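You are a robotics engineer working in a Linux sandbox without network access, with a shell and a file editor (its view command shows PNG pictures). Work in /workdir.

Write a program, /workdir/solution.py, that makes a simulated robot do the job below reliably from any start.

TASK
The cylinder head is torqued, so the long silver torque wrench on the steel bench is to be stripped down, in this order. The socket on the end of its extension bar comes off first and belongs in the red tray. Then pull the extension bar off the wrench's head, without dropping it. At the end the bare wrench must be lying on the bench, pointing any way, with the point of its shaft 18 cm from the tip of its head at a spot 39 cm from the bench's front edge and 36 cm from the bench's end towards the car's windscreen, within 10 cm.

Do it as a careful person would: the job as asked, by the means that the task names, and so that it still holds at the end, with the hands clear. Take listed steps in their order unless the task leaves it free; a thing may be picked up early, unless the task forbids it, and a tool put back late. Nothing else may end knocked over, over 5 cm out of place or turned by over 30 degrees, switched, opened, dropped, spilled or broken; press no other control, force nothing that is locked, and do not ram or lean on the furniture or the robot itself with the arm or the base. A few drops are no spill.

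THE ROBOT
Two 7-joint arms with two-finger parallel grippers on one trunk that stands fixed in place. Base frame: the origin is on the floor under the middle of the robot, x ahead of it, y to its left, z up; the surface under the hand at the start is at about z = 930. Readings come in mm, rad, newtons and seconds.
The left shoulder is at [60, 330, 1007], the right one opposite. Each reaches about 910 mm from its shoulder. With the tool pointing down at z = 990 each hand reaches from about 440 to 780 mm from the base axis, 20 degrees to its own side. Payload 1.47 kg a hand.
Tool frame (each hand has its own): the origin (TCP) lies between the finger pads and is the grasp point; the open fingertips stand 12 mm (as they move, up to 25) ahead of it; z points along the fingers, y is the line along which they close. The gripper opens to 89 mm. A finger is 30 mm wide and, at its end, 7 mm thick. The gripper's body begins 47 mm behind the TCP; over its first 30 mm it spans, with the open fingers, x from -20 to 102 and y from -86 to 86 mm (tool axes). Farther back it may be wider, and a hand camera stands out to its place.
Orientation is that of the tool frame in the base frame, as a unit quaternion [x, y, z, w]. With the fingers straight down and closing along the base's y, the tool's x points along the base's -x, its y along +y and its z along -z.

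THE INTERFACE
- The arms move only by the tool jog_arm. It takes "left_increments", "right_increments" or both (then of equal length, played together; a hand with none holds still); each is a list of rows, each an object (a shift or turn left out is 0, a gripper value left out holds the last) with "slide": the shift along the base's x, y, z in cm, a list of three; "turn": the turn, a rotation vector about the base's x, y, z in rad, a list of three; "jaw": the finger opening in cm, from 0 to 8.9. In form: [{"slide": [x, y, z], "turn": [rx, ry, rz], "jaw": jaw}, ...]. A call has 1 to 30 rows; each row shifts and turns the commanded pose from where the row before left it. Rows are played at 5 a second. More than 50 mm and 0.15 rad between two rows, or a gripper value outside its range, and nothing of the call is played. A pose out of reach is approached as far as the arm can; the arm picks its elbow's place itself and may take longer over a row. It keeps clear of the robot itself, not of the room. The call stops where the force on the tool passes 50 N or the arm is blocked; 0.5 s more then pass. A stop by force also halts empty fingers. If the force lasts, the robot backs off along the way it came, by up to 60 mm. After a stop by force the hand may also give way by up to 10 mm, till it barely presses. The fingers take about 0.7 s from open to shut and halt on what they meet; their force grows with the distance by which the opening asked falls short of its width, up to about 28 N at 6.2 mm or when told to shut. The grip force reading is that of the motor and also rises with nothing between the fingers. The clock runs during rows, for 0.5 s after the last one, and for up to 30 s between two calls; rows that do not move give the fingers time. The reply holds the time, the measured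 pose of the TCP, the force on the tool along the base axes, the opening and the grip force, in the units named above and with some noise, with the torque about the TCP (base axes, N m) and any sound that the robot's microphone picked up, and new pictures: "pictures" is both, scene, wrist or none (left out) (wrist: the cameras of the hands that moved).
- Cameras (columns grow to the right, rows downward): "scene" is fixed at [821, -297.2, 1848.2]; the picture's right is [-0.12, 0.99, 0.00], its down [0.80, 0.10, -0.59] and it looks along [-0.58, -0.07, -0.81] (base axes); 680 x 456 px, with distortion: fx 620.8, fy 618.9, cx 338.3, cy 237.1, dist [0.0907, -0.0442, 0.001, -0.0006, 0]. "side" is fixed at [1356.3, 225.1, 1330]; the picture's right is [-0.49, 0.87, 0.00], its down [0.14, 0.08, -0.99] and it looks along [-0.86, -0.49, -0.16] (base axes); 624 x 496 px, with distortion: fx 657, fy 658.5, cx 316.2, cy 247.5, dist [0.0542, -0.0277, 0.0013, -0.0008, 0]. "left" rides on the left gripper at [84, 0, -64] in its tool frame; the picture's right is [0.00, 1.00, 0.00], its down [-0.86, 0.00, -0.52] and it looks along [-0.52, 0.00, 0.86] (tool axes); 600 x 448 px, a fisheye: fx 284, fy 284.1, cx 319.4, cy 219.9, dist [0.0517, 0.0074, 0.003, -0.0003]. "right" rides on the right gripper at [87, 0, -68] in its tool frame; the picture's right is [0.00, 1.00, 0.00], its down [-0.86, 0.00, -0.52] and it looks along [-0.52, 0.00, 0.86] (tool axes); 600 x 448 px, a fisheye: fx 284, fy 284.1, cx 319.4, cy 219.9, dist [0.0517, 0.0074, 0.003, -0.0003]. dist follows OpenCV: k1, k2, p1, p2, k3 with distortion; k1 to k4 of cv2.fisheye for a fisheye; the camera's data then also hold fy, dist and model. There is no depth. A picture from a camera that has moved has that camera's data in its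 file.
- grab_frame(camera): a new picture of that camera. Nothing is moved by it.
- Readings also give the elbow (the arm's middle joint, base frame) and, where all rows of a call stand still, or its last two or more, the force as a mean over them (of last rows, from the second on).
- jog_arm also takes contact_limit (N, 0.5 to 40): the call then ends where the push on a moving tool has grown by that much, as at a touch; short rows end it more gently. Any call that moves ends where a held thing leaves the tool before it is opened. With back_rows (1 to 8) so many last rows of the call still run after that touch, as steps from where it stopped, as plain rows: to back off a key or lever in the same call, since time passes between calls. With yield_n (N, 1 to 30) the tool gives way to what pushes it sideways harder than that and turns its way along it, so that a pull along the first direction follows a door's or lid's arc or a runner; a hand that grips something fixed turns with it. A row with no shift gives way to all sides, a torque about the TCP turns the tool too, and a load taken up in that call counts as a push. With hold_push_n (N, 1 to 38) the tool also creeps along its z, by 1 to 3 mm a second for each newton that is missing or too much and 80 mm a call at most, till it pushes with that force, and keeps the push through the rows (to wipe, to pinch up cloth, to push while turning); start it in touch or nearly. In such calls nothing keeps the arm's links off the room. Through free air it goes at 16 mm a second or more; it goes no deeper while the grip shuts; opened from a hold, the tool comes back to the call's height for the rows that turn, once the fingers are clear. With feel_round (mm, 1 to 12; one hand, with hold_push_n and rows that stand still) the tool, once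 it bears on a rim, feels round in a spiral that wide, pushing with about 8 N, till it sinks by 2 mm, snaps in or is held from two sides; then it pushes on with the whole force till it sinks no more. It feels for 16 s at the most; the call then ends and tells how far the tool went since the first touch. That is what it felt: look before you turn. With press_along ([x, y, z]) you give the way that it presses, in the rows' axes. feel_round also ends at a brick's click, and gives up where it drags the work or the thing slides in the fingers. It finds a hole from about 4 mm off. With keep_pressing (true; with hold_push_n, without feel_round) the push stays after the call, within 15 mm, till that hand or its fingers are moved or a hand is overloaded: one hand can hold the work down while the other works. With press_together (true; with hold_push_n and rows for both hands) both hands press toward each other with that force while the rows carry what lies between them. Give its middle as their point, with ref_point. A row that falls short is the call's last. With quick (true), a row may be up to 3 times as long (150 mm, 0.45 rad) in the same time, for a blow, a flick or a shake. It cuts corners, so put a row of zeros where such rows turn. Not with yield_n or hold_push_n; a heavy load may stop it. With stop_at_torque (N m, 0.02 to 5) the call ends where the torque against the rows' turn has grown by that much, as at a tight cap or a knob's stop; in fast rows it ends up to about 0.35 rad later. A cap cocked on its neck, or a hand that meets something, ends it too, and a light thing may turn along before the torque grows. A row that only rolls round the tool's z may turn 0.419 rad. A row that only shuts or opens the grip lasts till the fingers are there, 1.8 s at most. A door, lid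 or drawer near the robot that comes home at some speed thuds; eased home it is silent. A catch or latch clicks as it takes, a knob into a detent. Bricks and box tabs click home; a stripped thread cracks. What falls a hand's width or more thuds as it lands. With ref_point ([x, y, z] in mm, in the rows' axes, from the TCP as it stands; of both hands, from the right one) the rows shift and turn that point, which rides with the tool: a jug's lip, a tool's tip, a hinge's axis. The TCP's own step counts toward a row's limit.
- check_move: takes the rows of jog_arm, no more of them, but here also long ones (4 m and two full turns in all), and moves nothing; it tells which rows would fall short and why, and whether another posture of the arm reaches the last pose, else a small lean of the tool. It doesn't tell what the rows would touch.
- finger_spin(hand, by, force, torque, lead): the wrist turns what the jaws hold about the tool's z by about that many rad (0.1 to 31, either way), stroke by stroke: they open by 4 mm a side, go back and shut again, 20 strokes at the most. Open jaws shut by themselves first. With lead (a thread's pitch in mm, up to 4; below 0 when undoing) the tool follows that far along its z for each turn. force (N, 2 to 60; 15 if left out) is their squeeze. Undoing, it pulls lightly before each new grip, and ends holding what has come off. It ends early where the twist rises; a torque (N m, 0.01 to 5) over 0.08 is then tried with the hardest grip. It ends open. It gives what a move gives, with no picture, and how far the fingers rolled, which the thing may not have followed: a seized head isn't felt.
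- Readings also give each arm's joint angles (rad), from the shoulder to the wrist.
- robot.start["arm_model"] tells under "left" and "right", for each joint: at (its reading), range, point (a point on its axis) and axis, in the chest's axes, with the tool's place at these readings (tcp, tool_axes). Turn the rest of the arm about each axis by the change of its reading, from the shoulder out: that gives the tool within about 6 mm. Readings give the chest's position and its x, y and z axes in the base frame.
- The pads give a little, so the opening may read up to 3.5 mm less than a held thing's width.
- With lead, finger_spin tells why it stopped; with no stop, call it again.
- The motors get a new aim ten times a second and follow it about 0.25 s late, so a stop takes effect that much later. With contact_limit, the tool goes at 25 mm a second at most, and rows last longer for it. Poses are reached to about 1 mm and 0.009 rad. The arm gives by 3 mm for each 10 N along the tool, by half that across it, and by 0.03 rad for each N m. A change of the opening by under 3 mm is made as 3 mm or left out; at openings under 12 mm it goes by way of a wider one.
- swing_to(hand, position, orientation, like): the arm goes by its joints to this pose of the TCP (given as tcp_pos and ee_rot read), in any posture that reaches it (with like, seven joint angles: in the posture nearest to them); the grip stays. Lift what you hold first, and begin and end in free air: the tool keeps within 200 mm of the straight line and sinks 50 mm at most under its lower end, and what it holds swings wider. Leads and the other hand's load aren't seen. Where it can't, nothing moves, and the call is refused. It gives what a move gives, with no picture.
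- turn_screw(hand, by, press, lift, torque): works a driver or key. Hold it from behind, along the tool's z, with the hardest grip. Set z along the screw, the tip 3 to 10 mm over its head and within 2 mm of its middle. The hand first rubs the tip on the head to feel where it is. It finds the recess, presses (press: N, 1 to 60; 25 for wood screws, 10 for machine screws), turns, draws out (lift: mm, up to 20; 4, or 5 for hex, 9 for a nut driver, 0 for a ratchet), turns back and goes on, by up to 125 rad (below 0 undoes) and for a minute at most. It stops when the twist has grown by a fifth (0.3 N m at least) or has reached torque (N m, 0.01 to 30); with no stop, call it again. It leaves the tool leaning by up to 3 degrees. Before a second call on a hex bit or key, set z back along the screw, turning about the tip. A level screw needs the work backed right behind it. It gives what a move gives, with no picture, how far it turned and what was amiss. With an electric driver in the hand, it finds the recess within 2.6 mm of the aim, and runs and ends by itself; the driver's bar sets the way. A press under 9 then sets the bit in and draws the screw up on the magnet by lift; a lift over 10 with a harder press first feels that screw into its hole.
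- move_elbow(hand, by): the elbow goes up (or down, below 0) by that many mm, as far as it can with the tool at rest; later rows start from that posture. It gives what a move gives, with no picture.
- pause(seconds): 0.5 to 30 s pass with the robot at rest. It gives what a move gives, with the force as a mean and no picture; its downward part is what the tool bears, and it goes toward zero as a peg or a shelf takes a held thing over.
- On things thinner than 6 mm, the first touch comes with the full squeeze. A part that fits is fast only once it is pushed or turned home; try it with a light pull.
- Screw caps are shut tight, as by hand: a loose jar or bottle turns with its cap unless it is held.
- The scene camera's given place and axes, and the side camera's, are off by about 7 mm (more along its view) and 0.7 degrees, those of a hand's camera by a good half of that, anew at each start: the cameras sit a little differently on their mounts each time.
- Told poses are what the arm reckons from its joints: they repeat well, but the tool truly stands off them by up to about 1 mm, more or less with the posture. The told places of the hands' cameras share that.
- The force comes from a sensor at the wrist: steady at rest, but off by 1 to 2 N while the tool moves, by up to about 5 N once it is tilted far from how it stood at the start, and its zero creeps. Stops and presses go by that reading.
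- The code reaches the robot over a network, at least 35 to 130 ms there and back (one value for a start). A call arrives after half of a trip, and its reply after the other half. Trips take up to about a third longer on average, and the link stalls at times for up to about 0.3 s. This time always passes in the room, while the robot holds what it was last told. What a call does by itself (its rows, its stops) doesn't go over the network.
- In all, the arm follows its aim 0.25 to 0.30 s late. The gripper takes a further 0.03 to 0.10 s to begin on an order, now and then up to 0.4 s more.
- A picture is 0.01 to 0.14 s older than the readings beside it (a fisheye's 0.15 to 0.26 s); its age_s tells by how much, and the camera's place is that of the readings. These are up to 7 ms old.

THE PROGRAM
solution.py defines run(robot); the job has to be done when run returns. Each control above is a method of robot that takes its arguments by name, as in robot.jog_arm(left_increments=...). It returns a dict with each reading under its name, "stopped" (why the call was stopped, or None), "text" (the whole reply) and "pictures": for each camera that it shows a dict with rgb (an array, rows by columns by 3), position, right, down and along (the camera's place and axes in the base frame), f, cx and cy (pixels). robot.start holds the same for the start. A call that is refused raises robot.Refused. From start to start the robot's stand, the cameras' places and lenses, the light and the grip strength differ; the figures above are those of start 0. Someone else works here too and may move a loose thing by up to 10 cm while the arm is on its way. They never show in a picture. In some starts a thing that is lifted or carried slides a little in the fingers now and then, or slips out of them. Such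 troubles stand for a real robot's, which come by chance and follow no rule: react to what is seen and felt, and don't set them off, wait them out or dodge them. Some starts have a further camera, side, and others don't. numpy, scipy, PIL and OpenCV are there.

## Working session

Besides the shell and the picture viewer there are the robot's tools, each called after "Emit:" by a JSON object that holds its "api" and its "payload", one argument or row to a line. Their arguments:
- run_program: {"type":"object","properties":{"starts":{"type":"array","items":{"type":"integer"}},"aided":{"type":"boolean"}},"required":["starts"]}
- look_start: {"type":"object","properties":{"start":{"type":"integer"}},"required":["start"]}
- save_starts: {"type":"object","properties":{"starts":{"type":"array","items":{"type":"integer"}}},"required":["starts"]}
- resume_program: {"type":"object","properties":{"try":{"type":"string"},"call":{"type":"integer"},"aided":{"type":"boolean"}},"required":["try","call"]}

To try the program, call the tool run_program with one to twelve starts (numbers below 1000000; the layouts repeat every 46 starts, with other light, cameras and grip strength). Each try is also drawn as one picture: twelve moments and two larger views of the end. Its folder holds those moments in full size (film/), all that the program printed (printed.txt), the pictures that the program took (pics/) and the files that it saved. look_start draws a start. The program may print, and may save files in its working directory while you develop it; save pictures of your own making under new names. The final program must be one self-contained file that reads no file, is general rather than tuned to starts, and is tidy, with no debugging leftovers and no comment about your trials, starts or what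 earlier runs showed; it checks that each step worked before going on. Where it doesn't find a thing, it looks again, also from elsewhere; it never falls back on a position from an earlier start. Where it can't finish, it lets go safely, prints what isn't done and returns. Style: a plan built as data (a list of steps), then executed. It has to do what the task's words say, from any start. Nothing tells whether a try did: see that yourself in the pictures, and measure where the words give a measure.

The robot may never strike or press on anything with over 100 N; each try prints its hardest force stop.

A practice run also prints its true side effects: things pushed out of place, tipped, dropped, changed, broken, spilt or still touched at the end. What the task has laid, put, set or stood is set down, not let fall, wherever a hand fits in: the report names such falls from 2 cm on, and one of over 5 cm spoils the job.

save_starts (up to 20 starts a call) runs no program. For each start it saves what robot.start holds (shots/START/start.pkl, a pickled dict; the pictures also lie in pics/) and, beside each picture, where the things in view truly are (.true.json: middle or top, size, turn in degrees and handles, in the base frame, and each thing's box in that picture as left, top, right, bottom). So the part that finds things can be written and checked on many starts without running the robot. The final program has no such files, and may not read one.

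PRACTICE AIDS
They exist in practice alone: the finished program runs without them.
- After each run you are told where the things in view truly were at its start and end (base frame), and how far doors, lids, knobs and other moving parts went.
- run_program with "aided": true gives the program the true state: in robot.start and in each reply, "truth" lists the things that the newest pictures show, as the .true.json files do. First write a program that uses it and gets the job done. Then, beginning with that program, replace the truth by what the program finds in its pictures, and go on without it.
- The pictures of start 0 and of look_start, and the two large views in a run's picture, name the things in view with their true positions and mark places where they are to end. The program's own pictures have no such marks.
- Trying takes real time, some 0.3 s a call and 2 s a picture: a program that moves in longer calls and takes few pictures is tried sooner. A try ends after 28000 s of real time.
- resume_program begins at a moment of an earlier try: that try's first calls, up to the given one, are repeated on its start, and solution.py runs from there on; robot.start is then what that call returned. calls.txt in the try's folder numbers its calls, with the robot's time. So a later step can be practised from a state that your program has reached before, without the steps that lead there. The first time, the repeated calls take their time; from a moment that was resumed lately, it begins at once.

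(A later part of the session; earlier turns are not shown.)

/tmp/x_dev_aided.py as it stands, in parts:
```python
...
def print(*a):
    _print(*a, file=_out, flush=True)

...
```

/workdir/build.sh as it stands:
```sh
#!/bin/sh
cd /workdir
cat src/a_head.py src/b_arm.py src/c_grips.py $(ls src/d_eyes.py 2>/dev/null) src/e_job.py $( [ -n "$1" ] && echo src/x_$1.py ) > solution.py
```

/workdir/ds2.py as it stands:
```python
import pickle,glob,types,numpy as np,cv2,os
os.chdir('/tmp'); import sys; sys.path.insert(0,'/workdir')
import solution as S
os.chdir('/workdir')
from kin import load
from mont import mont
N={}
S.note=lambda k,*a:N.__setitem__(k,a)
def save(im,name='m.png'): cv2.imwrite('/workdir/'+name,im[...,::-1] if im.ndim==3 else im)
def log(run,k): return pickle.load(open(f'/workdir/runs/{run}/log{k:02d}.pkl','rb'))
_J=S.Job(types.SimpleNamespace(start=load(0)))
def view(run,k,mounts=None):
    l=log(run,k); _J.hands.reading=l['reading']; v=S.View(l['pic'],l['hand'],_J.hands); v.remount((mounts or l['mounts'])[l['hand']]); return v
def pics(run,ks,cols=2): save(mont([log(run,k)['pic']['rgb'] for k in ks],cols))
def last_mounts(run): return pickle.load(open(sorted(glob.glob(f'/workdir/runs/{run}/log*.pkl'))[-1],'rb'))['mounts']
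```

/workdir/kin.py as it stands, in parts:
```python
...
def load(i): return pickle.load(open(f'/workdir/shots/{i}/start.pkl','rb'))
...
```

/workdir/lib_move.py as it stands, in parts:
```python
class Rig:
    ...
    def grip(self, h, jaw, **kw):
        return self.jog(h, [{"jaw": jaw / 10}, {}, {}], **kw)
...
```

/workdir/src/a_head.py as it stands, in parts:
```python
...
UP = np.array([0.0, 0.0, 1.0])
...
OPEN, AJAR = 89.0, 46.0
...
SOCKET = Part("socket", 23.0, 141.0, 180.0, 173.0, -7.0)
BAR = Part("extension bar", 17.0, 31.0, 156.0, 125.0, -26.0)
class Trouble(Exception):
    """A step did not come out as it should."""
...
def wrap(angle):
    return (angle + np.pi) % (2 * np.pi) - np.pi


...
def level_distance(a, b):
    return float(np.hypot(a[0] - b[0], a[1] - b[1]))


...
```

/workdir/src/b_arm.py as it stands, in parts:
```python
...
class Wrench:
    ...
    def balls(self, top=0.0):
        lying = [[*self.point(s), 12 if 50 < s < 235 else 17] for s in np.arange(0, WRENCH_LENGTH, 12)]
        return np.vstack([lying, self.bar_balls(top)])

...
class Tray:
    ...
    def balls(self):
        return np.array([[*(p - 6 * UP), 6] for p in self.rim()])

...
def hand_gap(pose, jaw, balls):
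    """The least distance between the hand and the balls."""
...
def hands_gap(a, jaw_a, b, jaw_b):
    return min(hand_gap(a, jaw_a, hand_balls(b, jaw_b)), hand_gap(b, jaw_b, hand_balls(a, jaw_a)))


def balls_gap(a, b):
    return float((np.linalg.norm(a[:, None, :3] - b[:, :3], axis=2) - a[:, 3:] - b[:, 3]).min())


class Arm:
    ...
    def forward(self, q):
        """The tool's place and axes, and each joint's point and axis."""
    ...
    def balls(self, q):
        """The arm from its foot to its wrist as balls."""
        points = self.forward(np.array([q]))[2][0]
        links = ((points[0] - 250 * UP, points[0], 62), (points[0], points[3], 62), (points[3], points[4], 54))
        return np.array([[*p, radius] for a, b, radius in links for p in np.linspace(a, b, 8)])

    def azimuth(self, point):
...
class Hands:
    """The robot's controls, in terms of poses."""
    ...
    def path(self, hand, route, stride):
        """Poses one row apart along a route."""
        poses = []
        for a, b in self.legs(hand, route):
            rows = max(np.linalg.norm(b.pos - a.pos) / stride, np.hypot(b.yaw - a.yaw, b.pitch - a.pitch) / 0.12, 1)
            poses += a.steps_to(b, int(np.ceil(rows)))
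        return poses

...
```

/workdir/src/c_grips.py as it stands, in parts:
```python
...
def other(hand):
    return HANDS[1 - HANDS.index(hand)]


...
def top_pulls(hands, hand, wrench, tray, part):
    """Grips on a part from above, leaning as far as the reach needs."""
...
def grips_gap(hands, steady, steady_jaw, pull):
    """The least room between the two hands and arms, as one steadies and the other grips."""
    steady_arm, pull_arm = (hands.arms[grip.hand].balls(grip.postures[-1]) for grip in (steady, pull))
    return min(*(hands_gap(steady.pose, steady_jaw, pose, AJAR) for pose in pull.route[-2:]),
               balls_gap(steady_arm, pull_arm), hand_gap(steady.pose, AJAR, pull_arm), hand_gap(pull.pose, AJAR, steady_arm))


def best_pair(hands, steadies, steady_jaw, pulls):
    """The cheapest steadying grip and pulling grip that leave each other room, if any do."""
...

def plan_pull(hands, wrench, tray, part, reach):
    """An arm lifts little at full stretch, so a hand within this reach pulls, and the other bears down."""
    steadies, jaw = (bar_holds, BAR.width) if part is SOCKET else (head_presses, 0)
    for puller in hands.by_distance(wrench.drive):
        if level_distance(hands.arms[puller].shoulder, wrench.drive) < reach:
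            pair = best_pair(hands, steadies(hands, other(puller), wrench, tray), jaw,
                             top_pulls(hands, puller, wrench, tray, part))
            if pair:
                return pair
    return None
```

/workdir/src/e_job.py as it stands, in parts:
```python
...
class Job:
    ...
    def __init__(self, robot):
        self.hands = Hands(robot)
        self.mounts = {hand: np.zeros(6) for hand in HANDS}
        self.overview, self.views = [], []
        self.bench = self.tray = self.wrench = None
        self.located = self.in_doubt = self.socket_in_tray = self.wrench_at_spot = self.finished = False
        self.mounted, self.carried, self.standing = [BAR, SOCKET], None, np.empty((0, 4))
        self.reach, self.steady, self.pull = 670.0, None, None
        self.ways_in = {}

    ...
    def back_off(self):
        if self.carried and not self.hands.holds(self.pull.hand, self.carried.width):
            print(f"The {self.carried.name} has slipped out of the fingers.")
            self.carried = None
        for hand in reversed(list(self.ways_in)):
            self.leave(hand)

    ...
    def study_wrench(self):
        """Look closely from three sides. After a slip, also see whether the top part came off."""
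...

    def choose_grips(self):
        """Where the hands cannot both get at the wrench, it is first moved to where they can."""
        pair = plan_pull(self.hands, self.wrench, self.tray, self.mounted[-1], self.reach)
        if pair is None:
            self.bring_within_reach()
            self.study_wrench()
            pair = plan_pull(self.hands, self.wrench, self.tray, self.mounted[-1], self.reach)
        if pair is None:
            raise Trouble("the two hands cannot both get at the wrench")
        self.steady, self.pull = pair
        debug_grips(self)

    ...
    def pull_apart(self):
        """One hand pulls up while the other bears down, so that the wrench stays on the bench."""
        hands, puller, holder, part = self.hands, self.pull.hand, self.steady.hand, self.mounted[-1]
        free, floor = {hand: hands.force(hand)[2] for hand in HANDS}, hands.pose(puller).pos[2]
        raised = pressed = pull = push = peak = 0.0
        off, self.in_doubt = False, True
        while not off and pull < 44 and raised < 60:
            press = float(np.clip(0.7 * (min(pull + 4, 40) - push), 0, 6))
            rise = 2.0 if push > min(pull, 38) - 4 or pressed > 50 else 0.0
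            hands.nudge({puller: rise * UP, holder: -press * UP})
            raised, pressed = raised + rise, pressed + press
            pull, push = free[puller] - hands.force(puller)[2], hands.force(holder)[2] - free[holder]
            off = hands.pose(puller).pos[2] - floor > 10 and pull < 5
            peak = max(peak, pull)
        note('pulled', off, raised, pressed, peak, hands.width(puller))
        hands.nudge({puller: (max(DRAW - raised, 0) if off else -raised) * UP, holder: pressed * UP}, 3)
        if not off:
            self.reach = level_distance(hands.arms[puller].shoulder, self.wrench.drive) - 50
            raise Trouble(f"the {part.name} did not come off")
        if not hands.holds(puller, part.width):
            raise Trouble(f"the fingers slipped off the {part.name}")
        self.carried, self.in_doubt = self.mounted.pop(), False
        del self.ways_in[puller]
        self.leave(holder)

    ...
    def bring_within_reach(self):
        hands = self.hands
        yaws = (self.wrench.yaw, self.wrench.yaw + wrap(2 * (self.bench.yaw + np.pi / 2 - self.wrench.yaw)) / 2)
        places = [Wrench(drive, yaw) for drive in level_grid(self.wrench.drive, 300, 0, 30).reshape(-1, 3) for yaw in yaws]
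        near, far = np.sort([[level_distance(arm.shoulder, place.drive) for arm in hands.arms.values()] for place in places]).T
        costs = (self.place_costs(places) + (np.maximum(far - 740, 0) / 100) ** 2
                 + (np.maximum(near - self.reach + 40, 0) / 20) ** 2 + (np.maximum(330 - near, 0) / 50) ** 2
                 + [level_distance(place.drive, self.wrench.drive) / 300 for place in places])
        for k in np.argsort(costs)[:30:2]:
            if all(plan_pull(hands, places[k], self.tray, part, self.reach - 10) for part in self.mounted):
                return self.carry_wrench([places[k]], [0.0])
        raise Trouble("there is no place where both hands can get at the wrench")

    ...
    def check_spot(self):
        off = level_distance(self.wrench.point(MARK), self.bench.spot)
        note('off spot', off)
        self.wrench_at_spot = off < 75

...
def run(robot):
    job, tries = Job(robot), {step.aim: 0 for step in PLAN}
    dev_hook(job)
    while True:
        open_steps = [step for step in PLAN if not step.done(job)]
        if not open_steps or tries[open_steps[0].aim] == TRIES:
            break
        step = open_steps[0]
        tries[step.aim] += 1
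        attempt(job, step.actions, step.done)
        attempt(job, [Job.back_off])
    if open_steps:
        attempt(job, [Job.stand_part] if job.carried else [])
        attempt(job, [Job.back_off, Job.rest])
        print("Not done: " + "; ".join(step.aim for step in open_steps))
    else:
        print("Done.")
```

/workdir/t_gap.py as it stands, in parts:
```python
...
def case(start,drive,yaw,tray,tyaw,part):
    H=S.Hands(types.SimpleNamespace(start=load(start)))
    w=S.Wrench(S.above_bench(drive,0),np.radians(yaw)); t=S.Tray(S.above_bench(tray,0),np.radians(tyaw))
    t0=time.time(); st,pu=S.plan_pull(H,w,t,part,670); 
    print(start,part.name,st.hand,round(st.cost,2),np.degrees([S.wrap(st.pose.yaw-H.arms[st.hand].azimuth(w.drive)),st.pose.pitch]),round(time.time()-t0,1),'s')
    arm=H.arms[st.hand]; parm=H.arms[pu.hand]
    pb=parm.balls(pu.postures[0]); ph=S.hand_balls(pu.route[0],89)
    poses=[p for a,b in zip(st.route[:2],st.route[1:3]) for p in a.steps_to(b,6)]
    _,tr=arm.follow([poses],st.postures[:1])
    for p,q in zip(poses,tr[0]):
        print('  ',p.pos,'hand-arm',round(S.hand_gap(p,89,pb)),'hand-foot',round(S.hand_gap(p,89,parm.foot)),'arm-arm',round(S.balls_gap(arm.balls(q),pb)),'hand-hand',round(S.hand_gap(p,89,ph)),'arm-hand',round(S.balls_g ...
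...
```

```bash
cd /workdir && cp -r src src_ctx5 && python - <<'EOF'
import re
def sub(path, old, new):
    t=open(path).read(); assert t.count(old)==1,(path,old,t.count(old)); open(path,'w').write(t.replace(old,new))
sub('src/b_arm.py','''        """The arm from its foot to its wrist as balls."""
        points = self.forward(np.array([q]))[2][0]
        links = ((points[0] - 250 * UP, points[0], 62), (points[0], points[3], 62), (points[3], points[4], 54))
        return np.array([[*p, radius] for a, b, radius in links for p in np.linspace(a, b, 8)])
''','''        """The arm from its foot to its wrist as balls, and the shoulder's housing at its side."""
        points, axes = (each[0] for each in self.forward(np.array([q]))[2:])
        links = ((points[0] - 250 * UP, points[0], 62), (points[0], points[3], 62), (points[3], points[4], 54))
        return np.array([*([*p, radius] for a, b, radius in links for p in np.linspace(a, b, 8)),
                         [*(points[0] - 55 * axes[1]), 72]])
''')
sub('src/c_grips.py','''    steady_arm, pull_arm = (hands.arms[grip.hand].balls(grip.postures[-1]) for grip in (steady, pull))
    return min(*(hands_gap(steady.pose, steady_jaw, pose, AJAR) for pose in pull.route[-2:]),
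               balls_gap(steady_arm, pull_arm), hand_gap(steady.pose, AJAR, pull_arm), hand_gap(pull.pose, AJAR, steady_arm))
''','''    steady_arm = hands.arms[steady.hand].balls(steady.postures[-1])
    pull_arm = np.vstack([hands.arms[pull.hand].balls(q) for q in pull.postures])
    return min(*(hands_gap(steady.pose, steady_jaw, pose, AJAR) for pose in pull.route[-2:]),
               *(hand_gap(pose, OPEN, pull_arm) - 10 for pose in steady.route[1:]),
               balls_gap(steady_arm, pull_arm), hand_gap(pull.pose, AJAR, steady_arm))


def fresh_first(grips, failed):
    """The grips ranked anew, with those put back that are much like a pose that has failed."""
    def alike(a, b):
        return level_distance(a.pos, b.pos) < 25 and abs(wrap(a.yaw - b.yaw)) < 0.25

    grips = [replace(grip, cost=grip.cost + sum(alike(grip.pose, pose) for pose in failed)) for grip in grips]
    return sorted(grips, key=lambda grip: grip.cost)
''')
sub('src/c_grips.py','''def plan_pull(hands, wrench, tray, part, reach):''','''def plan_pull(hands, wrench, tray, part, reach, failed):''')
sub('src/c_grips.py','''            pair = best_pair(hands, steadies(hands, other(puller), wrench, tray), jaw,
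                             top_pulls(hands, puller, wrench, tray, part))
''','''            pair = best_pair(hands, fresh_first(steadies(hands, other(puller), wrench, tray), failed), jaw,
                             fresh_first(top_pulls(hands, puller, wrench, tray, part), failed))
''')
sub('src/e_job.py','''        self.reach, self.steady, self.pull = 670.0, None, None
''','''        self.reach, self.steady, self.pull, self.tried = 670.0, None, None, []
''')
sub('src/e_job.py','''        pair = plan_pull(self.hands, self.wrench, self.tray, self.mounted[-1], self.reach)
        if pair is None:
            self.bring_within_reach()
            self.study_wrench()
            pair = plan_pull(self.hands, self.wrench, self.tray, self.mounted[-1], self.reach)
        if pair is None:
            raise Trouble("the two hands cannot both get at the wrench")
        self.steady, self.pull = pair
''','''        pair = self.grips_for(self.wrench, self.mounted[-1])
        if pair is None:
            self.bring_within_reach()
            self.study_wrench()
            pair = self.grips_for(self.wrench, self.mounted[-1])
        if pair is None:
            raise Trouble("the two hands cannot both get at the wrench")
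        self.steady, self.pull = pair
        self.tried += [self.steady.pose, self.pull.pose]
''')
sub('src/e_job.py','''    def choose_grips(self):''','''    def grips_for(self, wrench, part, spare=0.0):
        return plan_pull(self.hands, wrench, self.tray, part, self.reach - spare, self.tried)

    def choose_grips(self):''')
sub('src/e_job.py','''all(plan_pull(hands, places[k], self.tray, part, self.reach - 10) for part in self.mounted)''','''all(self.grips_for(places[k], part, 10) for part in self.mounted)''')
sub('src/e_job.py','''        self.carried, self.in_doubt = self.mounted.pop(), False
''','''        self.carried, self.in_doubt, self.tried = self.mounted.pop(), False, []
''')
sub('src/e_job.py','off < 75','off < 70')
EOF
./build.sh dev && sed -i 's/S.plan_pull(H,w,t,part,670)/S.plan_pull(H,w,t,part,670,[])/' t_gap.py && python - <<'EOF'
import sys; sys.path.insert(0,'/workdir')
import numpy as np, types
from ds2 import S
from kin import load
H=S.Hands(types.SimpleNamespace(start=load(4)))
for h in S.HANDS:
    a=H.arms[h]; print(h, a.forward(np.array([[0,0.4,0,1.5,0,1.3,0]]))[3][0,:2].round(2), a.forward(np.array([[0,0.4,0,1.5,0,1.3,0]]))[0].round())
EOF
python t_gap.py | awk '/socket|bar/{print} /hand-arm/{if($0!=""){n++; if(n%12==6||n%12==0)print}}'
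```

```text
left [[ 0.  0. -1.]
 [-0.  1.  0.]] [[633. 330. 968.]]
right [[0. 0. 1.]
 [0. 1. 0.]] [[ 633. -330.  968.]]
4 extension bar right 0.36 [-2. 31.] 2.4 s
   [ 263.  213. 1100.] hand-arm 76 hand-foot 130 arm-arm 208 hand-hand 208 arm-hand 401
   [ 324.  375. 1022.] hand-arm 63 hand-foot 98 arm-arm 77 hand-hand 100 arm-hand 274
6 extension bar left 0.17 [28. 26.] 2.3 s
   [ 303. -196. 1100.] hand-arm 76 hand-foot 136 arm-arm 198 hand-hand 144 arm-hand 304
   [ 361. -322. 1020.] hand-arm 39 hand-foot 85 arm-arm 101 hand-hand 104 arm-hand 206
4 extension bar right 0.69 [ 8. 31.] 2.4 s
   [ 286.  204. 1100.] hand-arm 101 hand-foot 157 arm-arm 226 hand-hand 249 arm-hand 424
   [ 364.  387. 1022.] hand-arm 108 hand-foot 144 arm-arm 96 hand-hand 113 arm-hand 253
4 socket right 0.24 [22.  9.] 0.4 s
   [ 277.  208. 1100.] hand-arm 97 hand-foot 151 arm-arm 262 hand-hand 267 arm-hand 425
   [ 359.  411. 1048.] hand-arm 124 hand-foot 155 arm-arm 153 hand-hand 120 arm-hand 248
6 extension bar left 0.23 [18. 26.] 1.5 s
   [ 271. -210. 1100.] hand-arm 74 hand-foot 113 arm-arm 229 hand-hand 189 arm-hand 356
   [ 340. -389. 1020.] hand-arm 42 hand-foot 79 arm-arm 108 hand-hand 95 arm-hand 204
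6 socket left 0.07 [-28.   4.] 0.4 s
   [ 339. -178. 1100.] hand-arm 204 hand-foot 215 arm-arm 344 hand-hand 241 arm-hand 400
   [ 428. -341. 1041.] hand-arm 223 hand-foot 224 arm-arm 285 hand-hand 134 arm-hand 265
2 extension bar right 0.17 [57. 26.] 0.5 s
   [ 585.  -83. 1100.] hand-arm 281 hand-foot 561 arm-arm 391 hand-hand 87 arm-hand 247
   [ 605.  -73. 1020.] hand-arm 336 hand-foot 563 arm-arm 407 hand-hand 120 arm-hand 241
2 socket right 0.16 [28.  4.] 1.5 s
   [ 557.  -31. 1100.] hand-arm 292 hand-foot 481 arm-arm 398 hand-hand 95 arm-hand 244
   [ 563.  -27. 1041.] hand-arm 324 hand-foot 478 arm-arm 418 hand-hand 119 arm-hand 251
```

```bash
cd /workdir && python - <<'EOF'
def sub(path, old, new):
    t=open(path).read(); assert t.count(old)==1,(path,old,t.count(old)); open(path,'w').write(t.replace(old,new))
sub('src/e_job.py','''            print(f"The {self.carried.name} has slipped out of the fingers.")
            self.carried = None
''','''            print(f"The {self.carried.name} has slipped out of the fingers.")
            self.fallen.append(self.carried)
            self.carried = None
''')
sub('src/e_job.py','''        self.mounted, self.carried, self.standing = [BAR, SOCKET], None, np.empty((0, 4))
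''','''        self.mounted, self.carried, self.fallen, self.standing = [BAR, SOCKET], None, [], np.empty((0, 4))
''')
sub('src/e_job.py','''        print("Not done: " + "; ".join(step.aim for step in open_steps))
    else:
        print("Done.")''','''    missed = [step.aim for step in open_steps]
    if BAR in job.fallen:
        missed.append("keep the extension bar from falling")
    print("Not done: " + "; ".join(missed) if missed else "Done.")
''')
EOF
cat > faults.txt <<'EOF'
{4:("move wrench",1,"line_up",60,70,0),6:("move wrench",1,"line_up",50,-80,10),
 0:("move wrench",3,"line_up",-10,-90,-15),1:("move wrench",3,"line_up",90,-10,15),2:("move wrench",1,"line_up",90,40,-20),
 3:("move wrench",1,"line_up",80,50,0),5:("move wrench",1,"line_up",20,95,20),7:("move wrench",1,"line_up",-40,80,-10),
 8:("fake wrench",1,"hold_bar",30,-40),9:("fake wrench",3,"press_head",-40,50),10:("fake wrench",5,"lay_wrench_at_spot",-60,-50),11:("fake wrench",1,"grip_top_part",15,15)}
EOF
./build.sh fault
```

```text
(no output)
```

Emit:
{"api": "run_program", "payload": {
  "starts": [0,1,2,3,4,5,6,7,8,9,10,11],
  "aided": true
}}

```text
start 0: the program ran to its end; ended at 366 s after 195 calls; force stops 0; side effects: none; picture: runs/016_start0/film.png
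truly, at the start (base frame, mm): extension bar middle [425.0, -426.0, 1024.0], turned -135.0 degrees; socket middle [425.0, -427.0, 1091.0], turned -135.0 degrees; red tray middle [230.0, -428.0, 941.0], turned -135.0 degrees; torque wrench middle [315.0, -534.0, 956.0], turned -135.0 degrees; steel bench middle top [389.0, -672.0, 930.0], turned -135.0 degrees; cam bearing cap middle [551.0, -629.0, 941.0], turned -126.0 degrees; cam bearing cap middle [499.0, -696.0, 941.0], turned -139.0 degrees; cam bearing cap middle [617.0, -575.0, 941.0], turned -149.0 degrees; cam bearing cap middle [436.0, -754.0, 941.0], turned -118.0 degrees; torque wrench grip middle [145.0, -704.0, 947.0], turned to 360.0 degrees (shut 0.0, open 2448.0)
truly, at the end (base frame, mm): extension bar middle [505.0, -283.0, 992.0], turned -116.0 degrees; socket middle [232.0, -427.0, 953.0], turned -135.0 degrees; red tray middle [230.0, -428.0, 941.0], turned -135.0 degrees; torque wrench middle [409.0, -672.0, 956.0], turned -135.0 degrees; steel bench middle top [389.0, -672.0, 930.0], turned -135.0 degrees
truly, parts that move: torque wrench grip turns from 0 (shut) to 2448 (open) degrees: 360 at the start, 360 to 360.1 on the way, 360.1 at the end
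line_up: the wrench is not where it was
Done.

start 1: the program ran to its end; ended at 323 s after 172 calls; force stops 0; side effects: none; picture: runs/016_start1/film.png
truly, at the start (base frame, mm): extension bar middle [355.0, 495.0, 1024.0], turned -45.0 degrees; socket middle [356.0, 496.0, 1091.0], turned -45.0 degrees; red tray middle [357.0, 302.0, 941.0], turned -46.0 degrees; torque wrench middle [463.0, 386.0, 956.0], turned -45.0 degrees; steel bench middle top [601.0, 460.0, 930.0], turned -45.0 degrees
truly, at the end (base frame, mm): extension bar middle [300.0, 515.0, 992.0], turned -10.0 degrees; socket middle [357.0, 300.0, 953.0], turned -45.0 degrees; red tray middle [357.0, 302.0, 941.0], turned -46.0 degrees; torque wrench middle [580.0, 473.0, 956.0], turned -30.0 degrees; steel bench middle top [601.0, 460.0, 930.0], turned -45.0 degrees
truly, parts that move: torque wrench grip turns from 0 (shut) to 2448 (open) degrees: 360 at the start, 360 to 360.1 on the way, 360.1 at the end
line_up: the wrench is not where it was
Done.

start 2: the program ran to its end; ended at 197 s after 96 calls; force stops 0; side effects: none; picture: runs/016_start2/film.png
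truly, at the start (base frame, mm): extension bar middle [601.0, 49.0, 1024.0], turned -90.0 degrees; socket middle [602.0, 49.0, 1091.0], turned -90.0 degrees; red tray middle [465.0, -90.0, 941.0], turned -90.0 degrees; torque wrench middle [600.0, -105.0, 956.0], turned -90.0 degrees; steel bench middle top [750.0, -150.0, 930.0], turned -90.0 degrees; torque wrench grip middle [600.0, -346.0, 947.0], turned to 360.0 degrees (shut 0.0, open 2448.0)
truly, at the end (base frame, mm): extension bar middle [748.0, 77.0, 1024.0], turned -110.0 degrees; socket middle [749.0, 77.0, 1091.0], turned -110.0 degrees; red tray middle [465.0, -90.0, 941.0], turned -90.0 degrees; torque wrench middle [694.0, -67.0, 956.0], turned -110.0 degrees; steel bench middle top [750.0, -150.0, 930.0], turned -90.0 degrees; torque wrench grip middle [611.0, -293.0, 947.0], turned to 360.0 degrees (shut 0.0, open 2448.0)
truly, parts that move: torque wrench grip turns from 0 (shut) to 2448 (open) degrees: 360 at the start, 360 to 360 on the way, 360 at the end
line_up: the wrench is not where it was
choose_grips: the right hand has no clear way there
choose_grips: the right hand has no clear way there
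choose_grips: the right hand has no clear way there
choose_grips: the right hand has no clear way there
Not done: pull the socket off the extension bar; put the socket in the red tray; pull the extension bar off the wrench; lay the wrench at its spot; look the work over and take the hands clear

start 3: the program ran to its end; ended at 283 s after 148 calls; force stops 0; side effects: none; picture: runs/016_start3/film.png
truly, at the start (base frame, mm): extension bar middle [425.0, -426.0, 1024.0], turned -135.0 degrees; socket middle [425.0, -427.0, 1091.0], turned -135.0 degrees; red tray middle [230.0, -428.0, 941.0], turned -135.0 degrees; torque wrench middle [315.0, -534.0, 956.0], turned -135.0 degrees; steel bench middle top [389.0, -672.0, 930.0], turned -135.0 degrees
truly, at the end (base frame, mm): extension bar middle [366.0, -306.0, 992.0], turned -116.0 degrees; socket middle [233.0, -430.0, 953.0], turned -134.0 degrees; red tray middle [230.0, -428.0, 941.0], turned -135.0 degrees; torque wrench middle [405.0, -684.0, 956.0], turned -135.0 degrees; steel bench middle top [389.0, -672.0, 930.0], turned -135.0 degrees
truly, parts that move: torque wrench grip turns from 0 (shut) to 2448 (open) degrees: 360 at the start, 360 to 360 on the way, 360 at the end
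line_up: the right hand has no clear way there
Done.

start 4: the program ran to its end; ended at 402 s after 209 calls; force stops 0; side effects: none; picture: runs/016_start4/film.png
truly, at the start (base frame, mm): extension bar middle [355.0, 495.0, 1024.0], turned -45.0 degrees; socket middle [356.0, 496.0, 1091.0], turned -45.0 degrees; red tray middle [358.0, 302.0, 941.0], turned -46.0 degrees; torque wrench middle [463.0, 386.0, 956.0], turned -45.0 degrees; steel bench middle top [601.0, 460.0, 930.0], turned -45.0 degrees
truly, at the end (base frame, mm): extension bar middle [177.0, 604.0, 992.0], turned -21.0 degrees; socket middle [360.0, 301.0, 953.0], turned -105.0 degrees; red tray middle [358.0, 302.0, 941.0], turned -46.0 degrees; torque wrench middle [585.0, 443.0, 956.0], turned -58.0 degrees; steel bench middle top [601.0, 460.0, 930.0], turned -45.0 degrees
truly, parts that move: torque wrench grip turns from 0 (shut) to 2448 (open) degrees: 360 at the start, 360 to 360 on the way, 360 at the end
line_up: the wrench is not where it was
line_up: the right hand did not get where it was sent
Done.

start 5: the program ran to its end; ended at 147 s after 77 calls; force stops 4, the hardest at 57 N; side effects: none; picture: runs/016_start5/film.png
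truly, at the start (base frame, mm): extension bar middle [601.0, 49.0, 1024.0], turned -90.0 degrees; socket middle [602.0, 49.0, 1091.0], turned -90.0 degrees; red tray middle [465.0, -90.0, 941.0], turned -90.0 degrees; torque wrench middle [600.0, -105.0, 956.0], turned -90.0 degrees; steel bench middle top [750.0, -150.0, 930.0], turned -90.0 degrees; torque wrench grip middle [600.0, -346.0, 947.0], turned to 360.0 degrees (shut 0.0, open 2448.0)
truly, at the end (base frame, mm): extension bar middle [601.0, 49.0, 1024.0], turned -90.0 degrees; socket middle [602.0, 49.0, 1091.0], turned -90.0 degrees; red tray middle [465.0, -90.0, 941.0], turned -90.0 degrees; torque wrench middle [600.0, -105.0, 956.0], turned -90.0 degrees; steel bench middle top [750.0, -150.0, 930.0], turned -90.0 degrees; torque wrench grip middle [600.0, -346.0, 947.0], turned to 360.0 degrees (shut 0.0, open 2448.0)
truly, parts that move: torque wrench grip turns from 0 (shut) to 2448 (open) degrees: 360 at the start, 360 to 360 on the way, 360 at the end
line_up: the right hand has no clear way there
line_up: stopped in row 15 (right hand): the force on the tool passed its limit at 56 N (the readings are from after the stop) (hand on the other arm); the commanded pose is now the measured one
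line_up: stopped in row 14 (left hand): the force on the tool passed its limit at 55 N (the readings are from after the stop) (hand on the other arm); the commanded pose is now the measured one
line_up: stopped in row 15 (right hand): the force on the tool passed its limit at 57 N (the readings are from after the stop) (hand on the other arm); the commanded pose is now the measured one
line_up: stopped in row 14 (left hand): the force on the tool passed its limit at 56 N (the readings are from after the stop) (hand on the other arm); the commanded pose is now the measured one
Not done: pull the socket off the extension bar; put the socket in the red tray; pull the extension bar off the wrench; lay the wrench at its spot; look the work over and take the hands clear

start 6: the program ran to its end; ended at 600 s after 300 calls; force stops 0; side effects: none; picture: runs/016_start6/film.png
truly, at the start (base frame, mm): extension bar middle [425.0, -426.0, 1024.0], turned -135.0 degrees; socket middle [425.0, -427.0, 1091.0], turned -135.0 degrees; red tray middle [230.0, -428.0, 941.0], turned -135.0 degrees; torque wrench middle [315.0, -534.0, 956.0], turned -135.0 degrees; steel bench middle top [389.0, -672.0, 930.0], turned -135.0 degrees
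truly, at the end (base frame, mm): extension bar middle [434.0, -394.0, 1017.0], turned -123.0 degrees; socket middle [230.0, -429.0, 953.0], turned -126.0 degrees; red tray middle [230.0, -428.0, 941.0], turned -135.0 degrees; torque wrench middle [326.0, -508.0, 955.0], turned -123.0 degrees; steel bench middle top [389.0, -672.0, 930.0], turned -135.0 degrees
truly, parts that move: torque wrench grip turns from 0 (shut) to 2448 (open) degrees: 360 at the start, 359.9 to 360 on the way, 359.9 at the end
line_up: the wrench is not where it was
grip_top_part: the fingers did not close on it
grip_top_part: the fingers did not close on it
grip_top_part: the fingers did not close on it
grip_top_part: the fingers did not close on it
grip_top_part: the fingers did not close on it
Not done: pull the extension bar off the wrench; lay the wrench at its spot; look the work over and take the hands clear

start 7: the program ran to its end; ended at 366 s after 193 calls; force stops 0; side effects: none; picture: runs/016_start7/film.png
truly, at the start (base frame, mm): extension bar middle [355.0, 495.0, 1024.0], turned -45.0 degrees; socket middle [356.0, 496.0, 1091.0], turned -45.0 degrees; red tray middle [355.0, 306.0, 941.0], turned -47.0 degrees; torque wrench middle [463.0, 386.0, 956.0], turned -45.0 degrees; steel bench middle top [601.0, 460.0, 930.0], turned -45.0 degrees
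truly, at the end (base frame, mm): extension bar middle [250.0, 446.0, 992.0], turned -55.0 degrees; socket middle [354.0, 304.0, 953.0], turned -55.0 degrees; red tray middle [355.0, 306.0, 941.0], turned -47.0 degrees; torque wrench middle [605.0, 455.0, 956.0], turned -56.0 degrees; steel bench middle top [601.0, 460.0, 930.0], turned -45.0 degrees
truly, parts that move: torque wrench grip turns from 0 (shut) to 2448 (open) degrees: 360 at the start, 360 to 360 on the way, 360 at the end
line_up: the wrench is not where it was
Done.

start 8: the program ran to its end; ended at 267 s after 152 calls; force stops 0; side effects: none; picture: runs/016_start8/film.png
truly, at the start (base frame, mm): extension bar middle [601.0, 49.0, 1024.0], turned -90.0 degrees; socket middle [602.0, 49.0, 1091.0], turned -90.0 degrees; red tray middle [465.0, -90.0, 941.0], turned -90.0 degrees; torque wrench middle [600.0, -105.0, 956.0], turned -90.0 degrees; steel bench middle top [750.0, -150.0, 930.0], turned -90.0 degrees
truly, at the end (base frame, mm): extension bar middle [543.0, 170.0, 992.0], turned -81.0 degrees; socket middle [463.0, -90.0, 953.0], turned -111.0 degrees; red tray middle [465.0, -90.0, 941.0], turned -90.0 degrees; torque wrench middle [740.0, -142.0, 956.0], turned -102.0 degrees; steel bench middle top [750.0, -150.0, 930.0], turned -90.0 degrees
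truly, parts that move: torque wrench grip turns from 0 (shut) to 2448 (open) degrees: 360 at the start, 360 to 360 on the way, 360 at the end
Done.

start 9: the program ran to its end; ended at 253 s after 139 calls; force stops 0; side effects: none; picture: runs/016_start9/film.png
truly, at the start (base frame, mm): extension bar middle [425.0, -426.0, 1024.0], turned -135.0 degrees; socket middle [425.0, -427.0, 1091.0], turned -135.0 degrees; red tray middle [230.0, -428.0, 941.0], turned -135.0 degrees; torque wrench middle [315.0, -534.0, 956.0], turned -135.0 degrees; steel bench middle top [389.0, -672.0, 930.0], turned -135.0 degrees
truly, at the end (base frame, mm): extension bar middle [536.0, -349.0, 992.0], turned -123.0 degrees; socket middle [230.0, -429.0, 953.0], turned -135.0 degrees; red tray middle [230.0, -428.0, 941.0], turned -135.0 degrees; torque wrench middle [407.0, -673.0, 956.0], turned -136.0 degrees; steel bench middle top [389.0, -672.0, 930.0], turned -135.0 degrees
truly, parts that move: torque wrench grip turns from 0 (shut) to 2448 (open) degrees: 360 at the start, 360 to 360 on the way, 360 at the end
Done.

start 10: the program ran to its end; ended at 271 s after 151 calls; force stops 0; side effects: none; picture: runs/016_start10/film.png
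truly, at the start (base frame, mm): extension bar middle [355.0, 495.0, 1024.0], turned -45.0 degrees; socket middle [356.0, 496.0, 1091.0], turned -45.0 degrees; red tray middle [356.0, 305.0, 941.0], turned -47.0 degrees; torque wrench middle [463.0, 386.0, 956.0], turned -45.0 degrees; steel bench middle top [601.0, 460.0, 930.0], turned -45.0 degrees; cam bearing cap middle [558.0, 622.0, 941.0], turned -36.0 degrees; cam bearing cap middle [504.0, 688.0, 941.0], turned -59.0 degrees; cam bearing cap middle [626.0, 569.0, 941.0], turned -49.0 degrees; cam bearing cap middle [684.0, 507.0, 941.0], turned -28.0 degrees; torque wrench grip middle [633.0, 215.0, 947.0], turned to 360.0 degrees (shut 0.0, open 2448.0)
truly, at the end (base frame, mm): extension bar middle [296.0, 618.0, 992.0], turned -25.0 degrees; socket middle [355.0, 305.0, 953.0], turned -65.0 degrees; red tray middle [356.0, 305.0, 941.0], turned -47.0 degrees; torque wrench middle [595.0, 460.0, 956.0], turned -46.0 degrees; steel bench middle top [601.0, 460.0, 930.0], turned -45.0 degrees
truly, parts that move: torque wrench grip turns from 0 (shut) to 2448 (open) degrees: 360 at the start, 360 to 360 on the way, 360 at the end
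lay_wrench_at_spot: the left hand has no clear way there
Done.

start 11: the program ran to its end; ended at 263 s after 149 calls; force stops 0; side effects: none; picture: runs/016_start11/film.png
truly, at the start (base frame, mm): extension bar middle [601.0, 49.0, 1024.0], turned -90.0 degrees; socket middle [602.0, 49.0, 1091.0], turned -90.0 degrees; red tray middle [465.0, -90.0, 941.0], turned -90.0 degrees; torque wrench middle [600.0, -105.0, 956.0], turned -90.0 degrees; steel bench middle top [750.0, -150.0, 930.0], turned -90.0 degrees
truly, at the end (base frame, mm): extension bar middle [544.0, 169.0, 992.0], turned -82.0 degrees; socket middle [464.0, -89.0, 953.0], turned -112.0 degrees; red tray middle [465.0, -90.0, 941.0], turned -90.0 degrees; torque wrench middle [723.0, -145.0, 956.0], turned -91.0 degrees; steel bench middle top [750.0, -150.0, 930.0], turned -90.0 degrees
truly, parts that move: torque wrench grip turns from 0 (shut) to 2448 (open) degrees: 360 at the start, 360 to 360 on the way, 360 at the end
Done.
```

```bash
cd /workdir && for s in 5 6; do echo == $s; grep -v "pic " runs/016_start$s/dev.txt | cut -c1-250 | sed -n 7,95p; done
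```

```text
== 5
survey [ 746. -148.  930.] [465.88 -88.78 930.  ] [603.  49. 930.]
-- 23 back_off
-- 23 study_wrench
shaft 1.06
wrench 0.5 [603.16  50.01] -90.52
-- 39 choose_grips
grips right [22.  4.] 0.2 left [-60.  50.] 0.24
-- 39 line_up
-- 46 back_off
-- 46 study_wrench
shaft 1.1
wrench 0.48 [603.59  50.02] -90.52
-- 61 choose_grips
grips left [-44.   4.] 0.02 right [45. 50.] 0.31
-- 61 line_up
   REPLY 69 ['stopped in row 15 (right hand): the force on the tool passed its limit at 56 N (the readings are from after the stop) (hand on the other arm); the commanded pose is now the measured one'] {'right': (array([ 582.9,  -15.6, 1241.3]), 89.2
-- 69 back_off
-- 69 study_wrench
shaft 1.04
wrench 0.48 [603.52  50.03] -90.29
-- 84 choose_grips
grips left [-28.   4.] 0.07 right [30. 50.] 1.24
-- 84 line_up
   REPLY 92 ['stopped in row 14 (left hand): the force on the tool passed its limit at 55 N (the readings are from after the stop) (hand on the other arm); the commanded pose is now the measured one'] {'right': (array([ 579.6,  -20.5, 1242.7]), 89.2)
-- 92 back_off
-- 92 study_wrench
shaft 1.1
wrench 0.48 [603.87  50.02] -90.52
-- 106 choose_grips
grips left [-60.   4.] 1.02 right [45. 50.] 1.32
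-- 106 line_up
   REPLY 114 ['stopped in row 15 (right hand): the force on the tool passed its limit at 57 N (the readings are from after the stop) (hand on the other arm); the commanded pose is now the measured one'] {'right': (array([ 583.8,   -9.2, 1237.8]), 89.
-- 114 back_off
-- 114 study_wrench
shaft 1.05
wrench 0.5 [603.29  49.53] -90.34
-- 130 choose_grips
grips left [-44.   4.] 1.03 right [15. 50.] 1.25
-- 130 line_up
   REPLY 139 ['right hand out of reach, approached as far as the arm can: row 14 (row 14: the arm would meet the other arm; short by 19.0 mm and 0.035 rad)', 'stopped in row 14 (left hand): the force on the tool passed its limit at 56 N (the readings
-- 139 back_off
-- 139 back_off
-- 139 rest
== 6
survey [ 401.39 -676.51  930.  ] [ 230.32 -428.79  930.  ] [ 427.24 -426.27  930.  ]
-- 23 back_off
-- 23 study_wrench
shaft 1.0
wrench 0.54 [ 425.74 -426.14] -135.2
-- 39 choose_grips
grips left [-28.   4.] 0.07 right [-75.  90.] 0.0
-- 39 line_up
carry right [ 315.76 -535.37  959.  ] [ 365.23 -614.92  999.  ] [224.8 234.8  90. ]
unmoved 1.41
took 21.3 [-0.7  0.9  0. ]
lowered [ 366.5 -614.7  958.3] [-2.9  2.8 -2.8]
MOVED BY DEV
   MOVED 83.0 extension bar [425.0, -426.0, 1024.0] -> [456.0, -488.0, 1024.0] -125.0 1
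   MOVED 83.0 socket [425.0, -427.0, 1091.0] -> [457.0, -489.0, 1091.0] -125.0 1
   MOVED 83.0 torque wrench [315.0, -534.0, 956.0] -> [366.0, -613.0, 956.0] -125.0 1
unmoved 70.69
-- 84 back_off
-- 92 study_wrench
shaft 0.95
wrench 0.51 [ 457.28 -488.66] -125.37
-- 110 choose_grips
grips left [17.  4.] 3.04 right [-30.  90.] 0.0
-- 110 line_up
unmoved 0.71
-- 128 hold_bar
-- 134 grip_top_part
took 23.1 [-1.6 -1.7  0.2]
-- 139 pull_apart
pulled True 12.0 23.45 16.9 23.1
-- 156 back_off
-- 156 regain_socket
-- 156 put_socket
   MOVED 160.5 socket [457.0, -489.0, 1091.0] -> [211.0, -405.0, 1078.0] -126.0 1
tray 1.69
   REPLY 165 ["stopped in row 12 (right hand): the force on the tool changed by as much as was asked; the commanded pose now lies on the row's line, as far along as the tool got"] {'right': (array([ 230.8, -429.2,  965.2]), 23.1)}
set down True [ 0.48 -0.41 -0.8 ] 23.1
-- 169 look_in_tray
   MOVED 176.9 socket [211.0, -405.0, 1078.0] -> [230.0, -429.0, 953.0] -126.0 0
tray 1.68
standing 0.67
-- 177 back_off
-- 177 study_wrench
shaft 0.87
wrench 0.47 [ 455.79 -488.22] -125.2
-- 192 choose_grips
carry right [ 362.42 -620.6   959.  ] [ 362.42 -470.6   999.  ] [234.8 234.8 105. ]
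unmoved 1.41
took 21.3 [0.6 0.4 0.1]
   REPLY 217 ["stopped in row 11 (right hand): the force on the tool changed by as much as was asked; the commanded pose now lies on the row's line, as far along as the tool got"] {'right': (array([ 362.6, -470.9,  960.8]), 21.3)}
lowered [ 362.6 -470.9  960.8] [ 0.8  0.3 -9.7]
   MOVED 227.1 extension bar [456.0, -489.0, 1024.0] -> [485.0, -360.0, 1017.0] -125.0 24
   MOVED 227.1 torque wrench [366.0, -614.0, 956.0] -> [374.0, -471.0, 955.0] -125.0 24
shaft 1.01
wrench 0.43 [ 463.8 -344.3] -124.11
grips left [28. 26.] 0.16 right [ 15. 102.] 0.02
-- 237 line_up
unmoved 1.12
-- 253 press_head
   REPLY 261 ["stopped in row 8 (left hand): the force on the tool changed by as much as was asked; the commanded pose now lies on the row's line, as far along as the tool got"] {'left': (array([ 430.8, -366.5,  984. ]), 0.0)}
pressed at [ 0.76 -0.67 -1.44]
-- 261 grip_top_part
took 0.0 [-0.4  0.1 -1. ]
-- 266 back_off
-- 276 study_wrench
shaft 1.02
wrench 0.42 [ 463.13 -344.46] -123.94
-- 292 choose_grips
grips left [28. 26.] 1.16 right [ 30. 102.] 0.02
-- 292 line_up
unmoved 1.12
-- 309 press_head
   REPLY 318 ["stopped in row 7 (left hand): the force on the tool changed by as much as was asked; the commanded pose now lies on the row's line, as far along as the tool got"] {'left': (array([ 428.7, -366.1,  984.9]), 0.0)}
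pressed at [-0.77 -0.07 -0.54]
-- 318 grip_top_part
took 0.0 [-0.4  0.2 -0.7]
-- 325 back_off
-- 334 study_wrench
shaft 1.0
wrench 0.42 [ 464.02 -344.46] -123.94
-- 351 choose_grips
grips left [28. 26.] 2.16 right [  0. 102.] 0.03
-- 351 line_up
unmoved 1.41
-- 369 press_head
   REPLY 377 ["stopped in row 8 (left hand): the force on the tool changed by as much as was asked; the commanded pose now lies on the row's line, as far along as the tool got"] {'left': (array([ 429.9, -367.4,  984.3]), 0.0)}
pressed at [-0.45 -1.36 -1.14]
-- 377 grip_top_part
took 0.0 [-0.4  0.3 -0.9]
```

View /workdir/runs/016_start5/film.png

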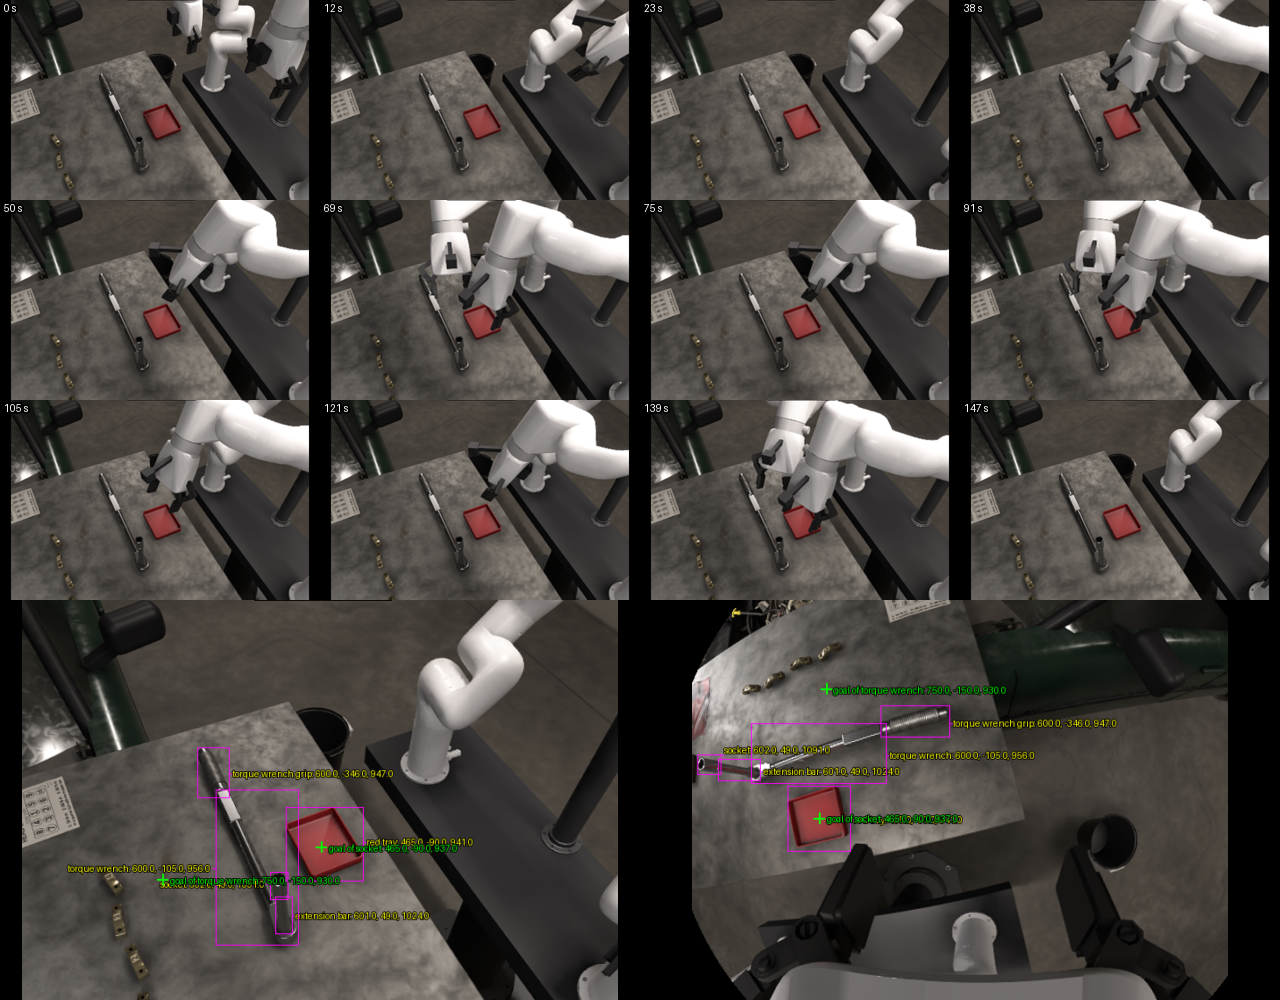

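View /workdir/runs/016_start6/film.png

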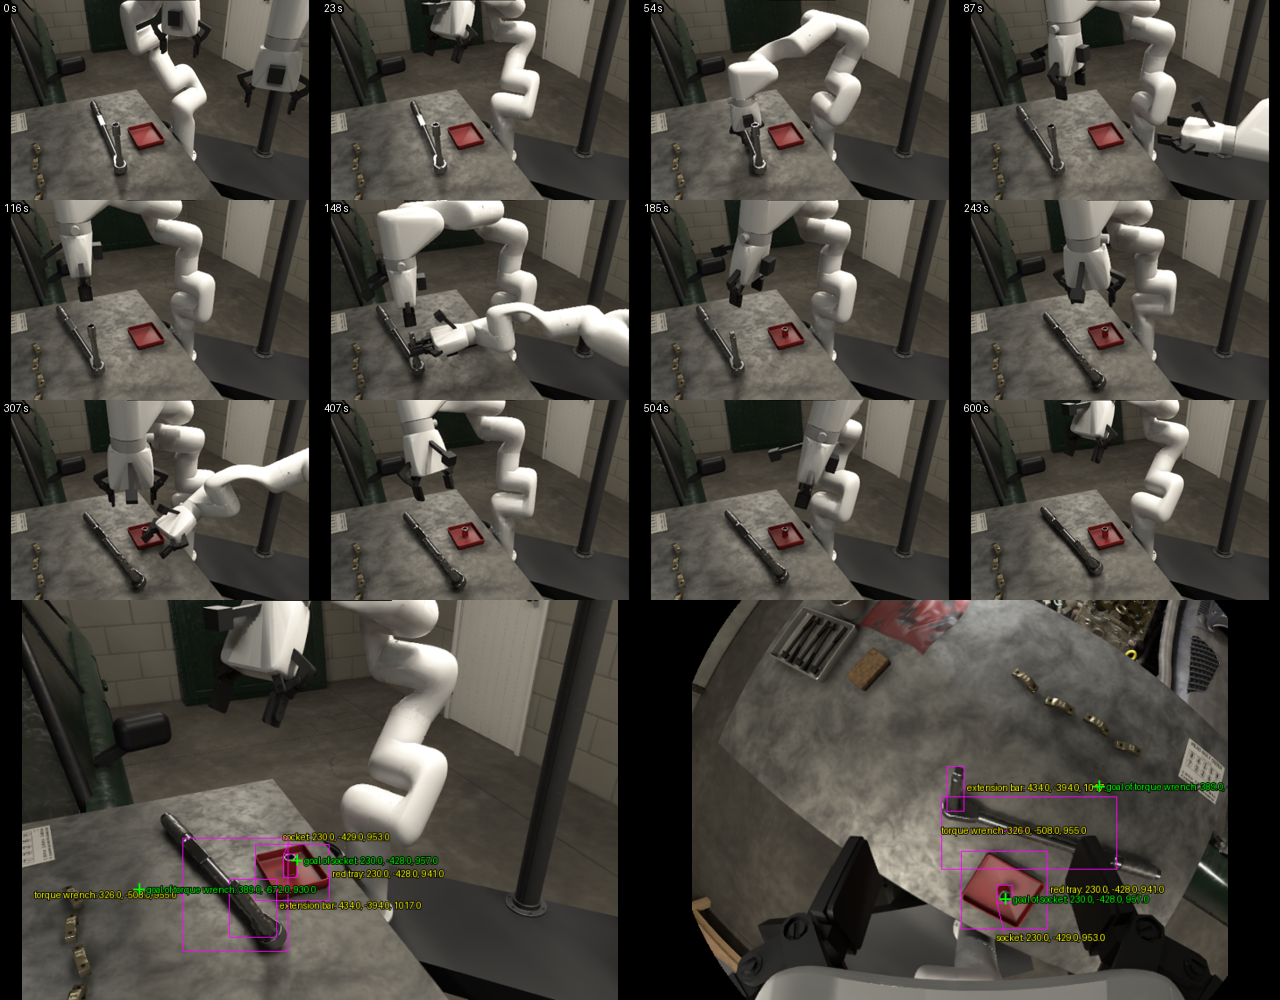

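```bash
cd /workdir && awk '$2>200 && $2<228' runs/016_start6/calls.txt; cat > /tmp/probe.py <<'EOF'
def run(robot):
    s = robot.start
    print({k: s.get(k) for k in ("clock", "right_tcp_pos", "right_force", "right_ft_torque", "right_gripper_width")})
    for cam in ("scene", "right"):
        r = robot.grab_frame(camera=cam)
        for t in r.get("truth", []):
            if t["name"] in ("extension bar", "torque wrench"):
                print(cam, t["name"], t.get("centre"), t.get("yaw"), t.get("tilt"))
EOF
cp /tmp/probe.py solution.py
```

```text
105 202.6 s jog_arm
106 203.6 s pause
107 203.7 s grab_frame
108 205.4 s jog_arm
109 207.6 s jog_arm
110 209.1 s jog_arm
111 211.3 s jog_arm
112 213.8 s jog_arm
113 216.8 s jog_arm
114 218.9 s jog_arm
115 220.1 s jog_arm
116 221.4 s jog_arm
117 226.1 s jog_arm
118 227.1 s pause
119 227.2 s grab_frame
```

Emit:
{"api": "resume_program", "payload": {
  "try": "016_start6",
  "call": 113,
  "aided": true
}}

```text
start 6: the program ran to its end; ended at 217 s after 2 calls; force stops 0; side effects: torque wrench is still touched; picture: runs/017_start6/film.png
truly, at the start (base frame, mm): extension bar middle [425.0, -426.0, 1024.0], turned -135.0 degrees; socket middle [425.0, -427.0, 1091.0], turned -135.0 degrees; red tray middle [230.0, -428.0, 941.0], turned -135.0 degrees; torque wrench middle [315.0, -534.0, 956.0], turned -135.0 degrees; steel bench middle top [389.0, -672.0, 930.0], turned -135.0 degrees
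truly, at the end (base frame, mm): extension bar middle [458.0, -341.0, 1024.0], turned -125.0 degrees; socket middle [230.0, -429.0, 953.0], turned -126.0 degrees; red tray middle [230.0, -428.0, 941.0], turned -135.0 degrees; torque wrench middle [367.0, -465.0, 956.0], turned -125.0 degrees; steel bench middle top [389.0, -672.0, 930.0], turned -135.0 degrees; torque wrench grip middle [229.0, -663.0, 947.0], turned to 360.0 degrees (shut 0.0, open 2448.0); cam bearing cap middle [551.0, -629.0, 941.0], turned -126.0 degrees; cam bearing cap middle [499.0, -696.0, 941.0], turned -139.0 degrees; cam bearing cap middle [617.0, -575.0, 941.0], turned -149.0 degrees; cam bearing cap middle [436.0, -754.0, 941.0], turned -118.0 degrees; sanding block middle [735.0, -269.0, 941.0], turned -55.0 degrees
truly, parts that move: torque wrench grip turns from 0 (shut) to 2448 (open) degrees: 360 at the start, 360 to 360 on the way, 360 at the end
{'clock': 216.8, 'right_tcp_pos': [362.5, -470.9, 960.7], 'right_force': [0.8, 0.3, -9.7], 'right_ft_torque': [-0.21, 0.18, 0.02], 'right_gripper_width': 21.3}
scene extension bar [458.0, -341.0, 1024.0] -125.0 4
scene torque wrench [367.0, -465.0, 956.0] -125.0 4
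right extension bar [458.0, -341.0, 1024.0] -125.0 4
right torque wrench [367.0, -465.0, 956.0] -125.0 4
```

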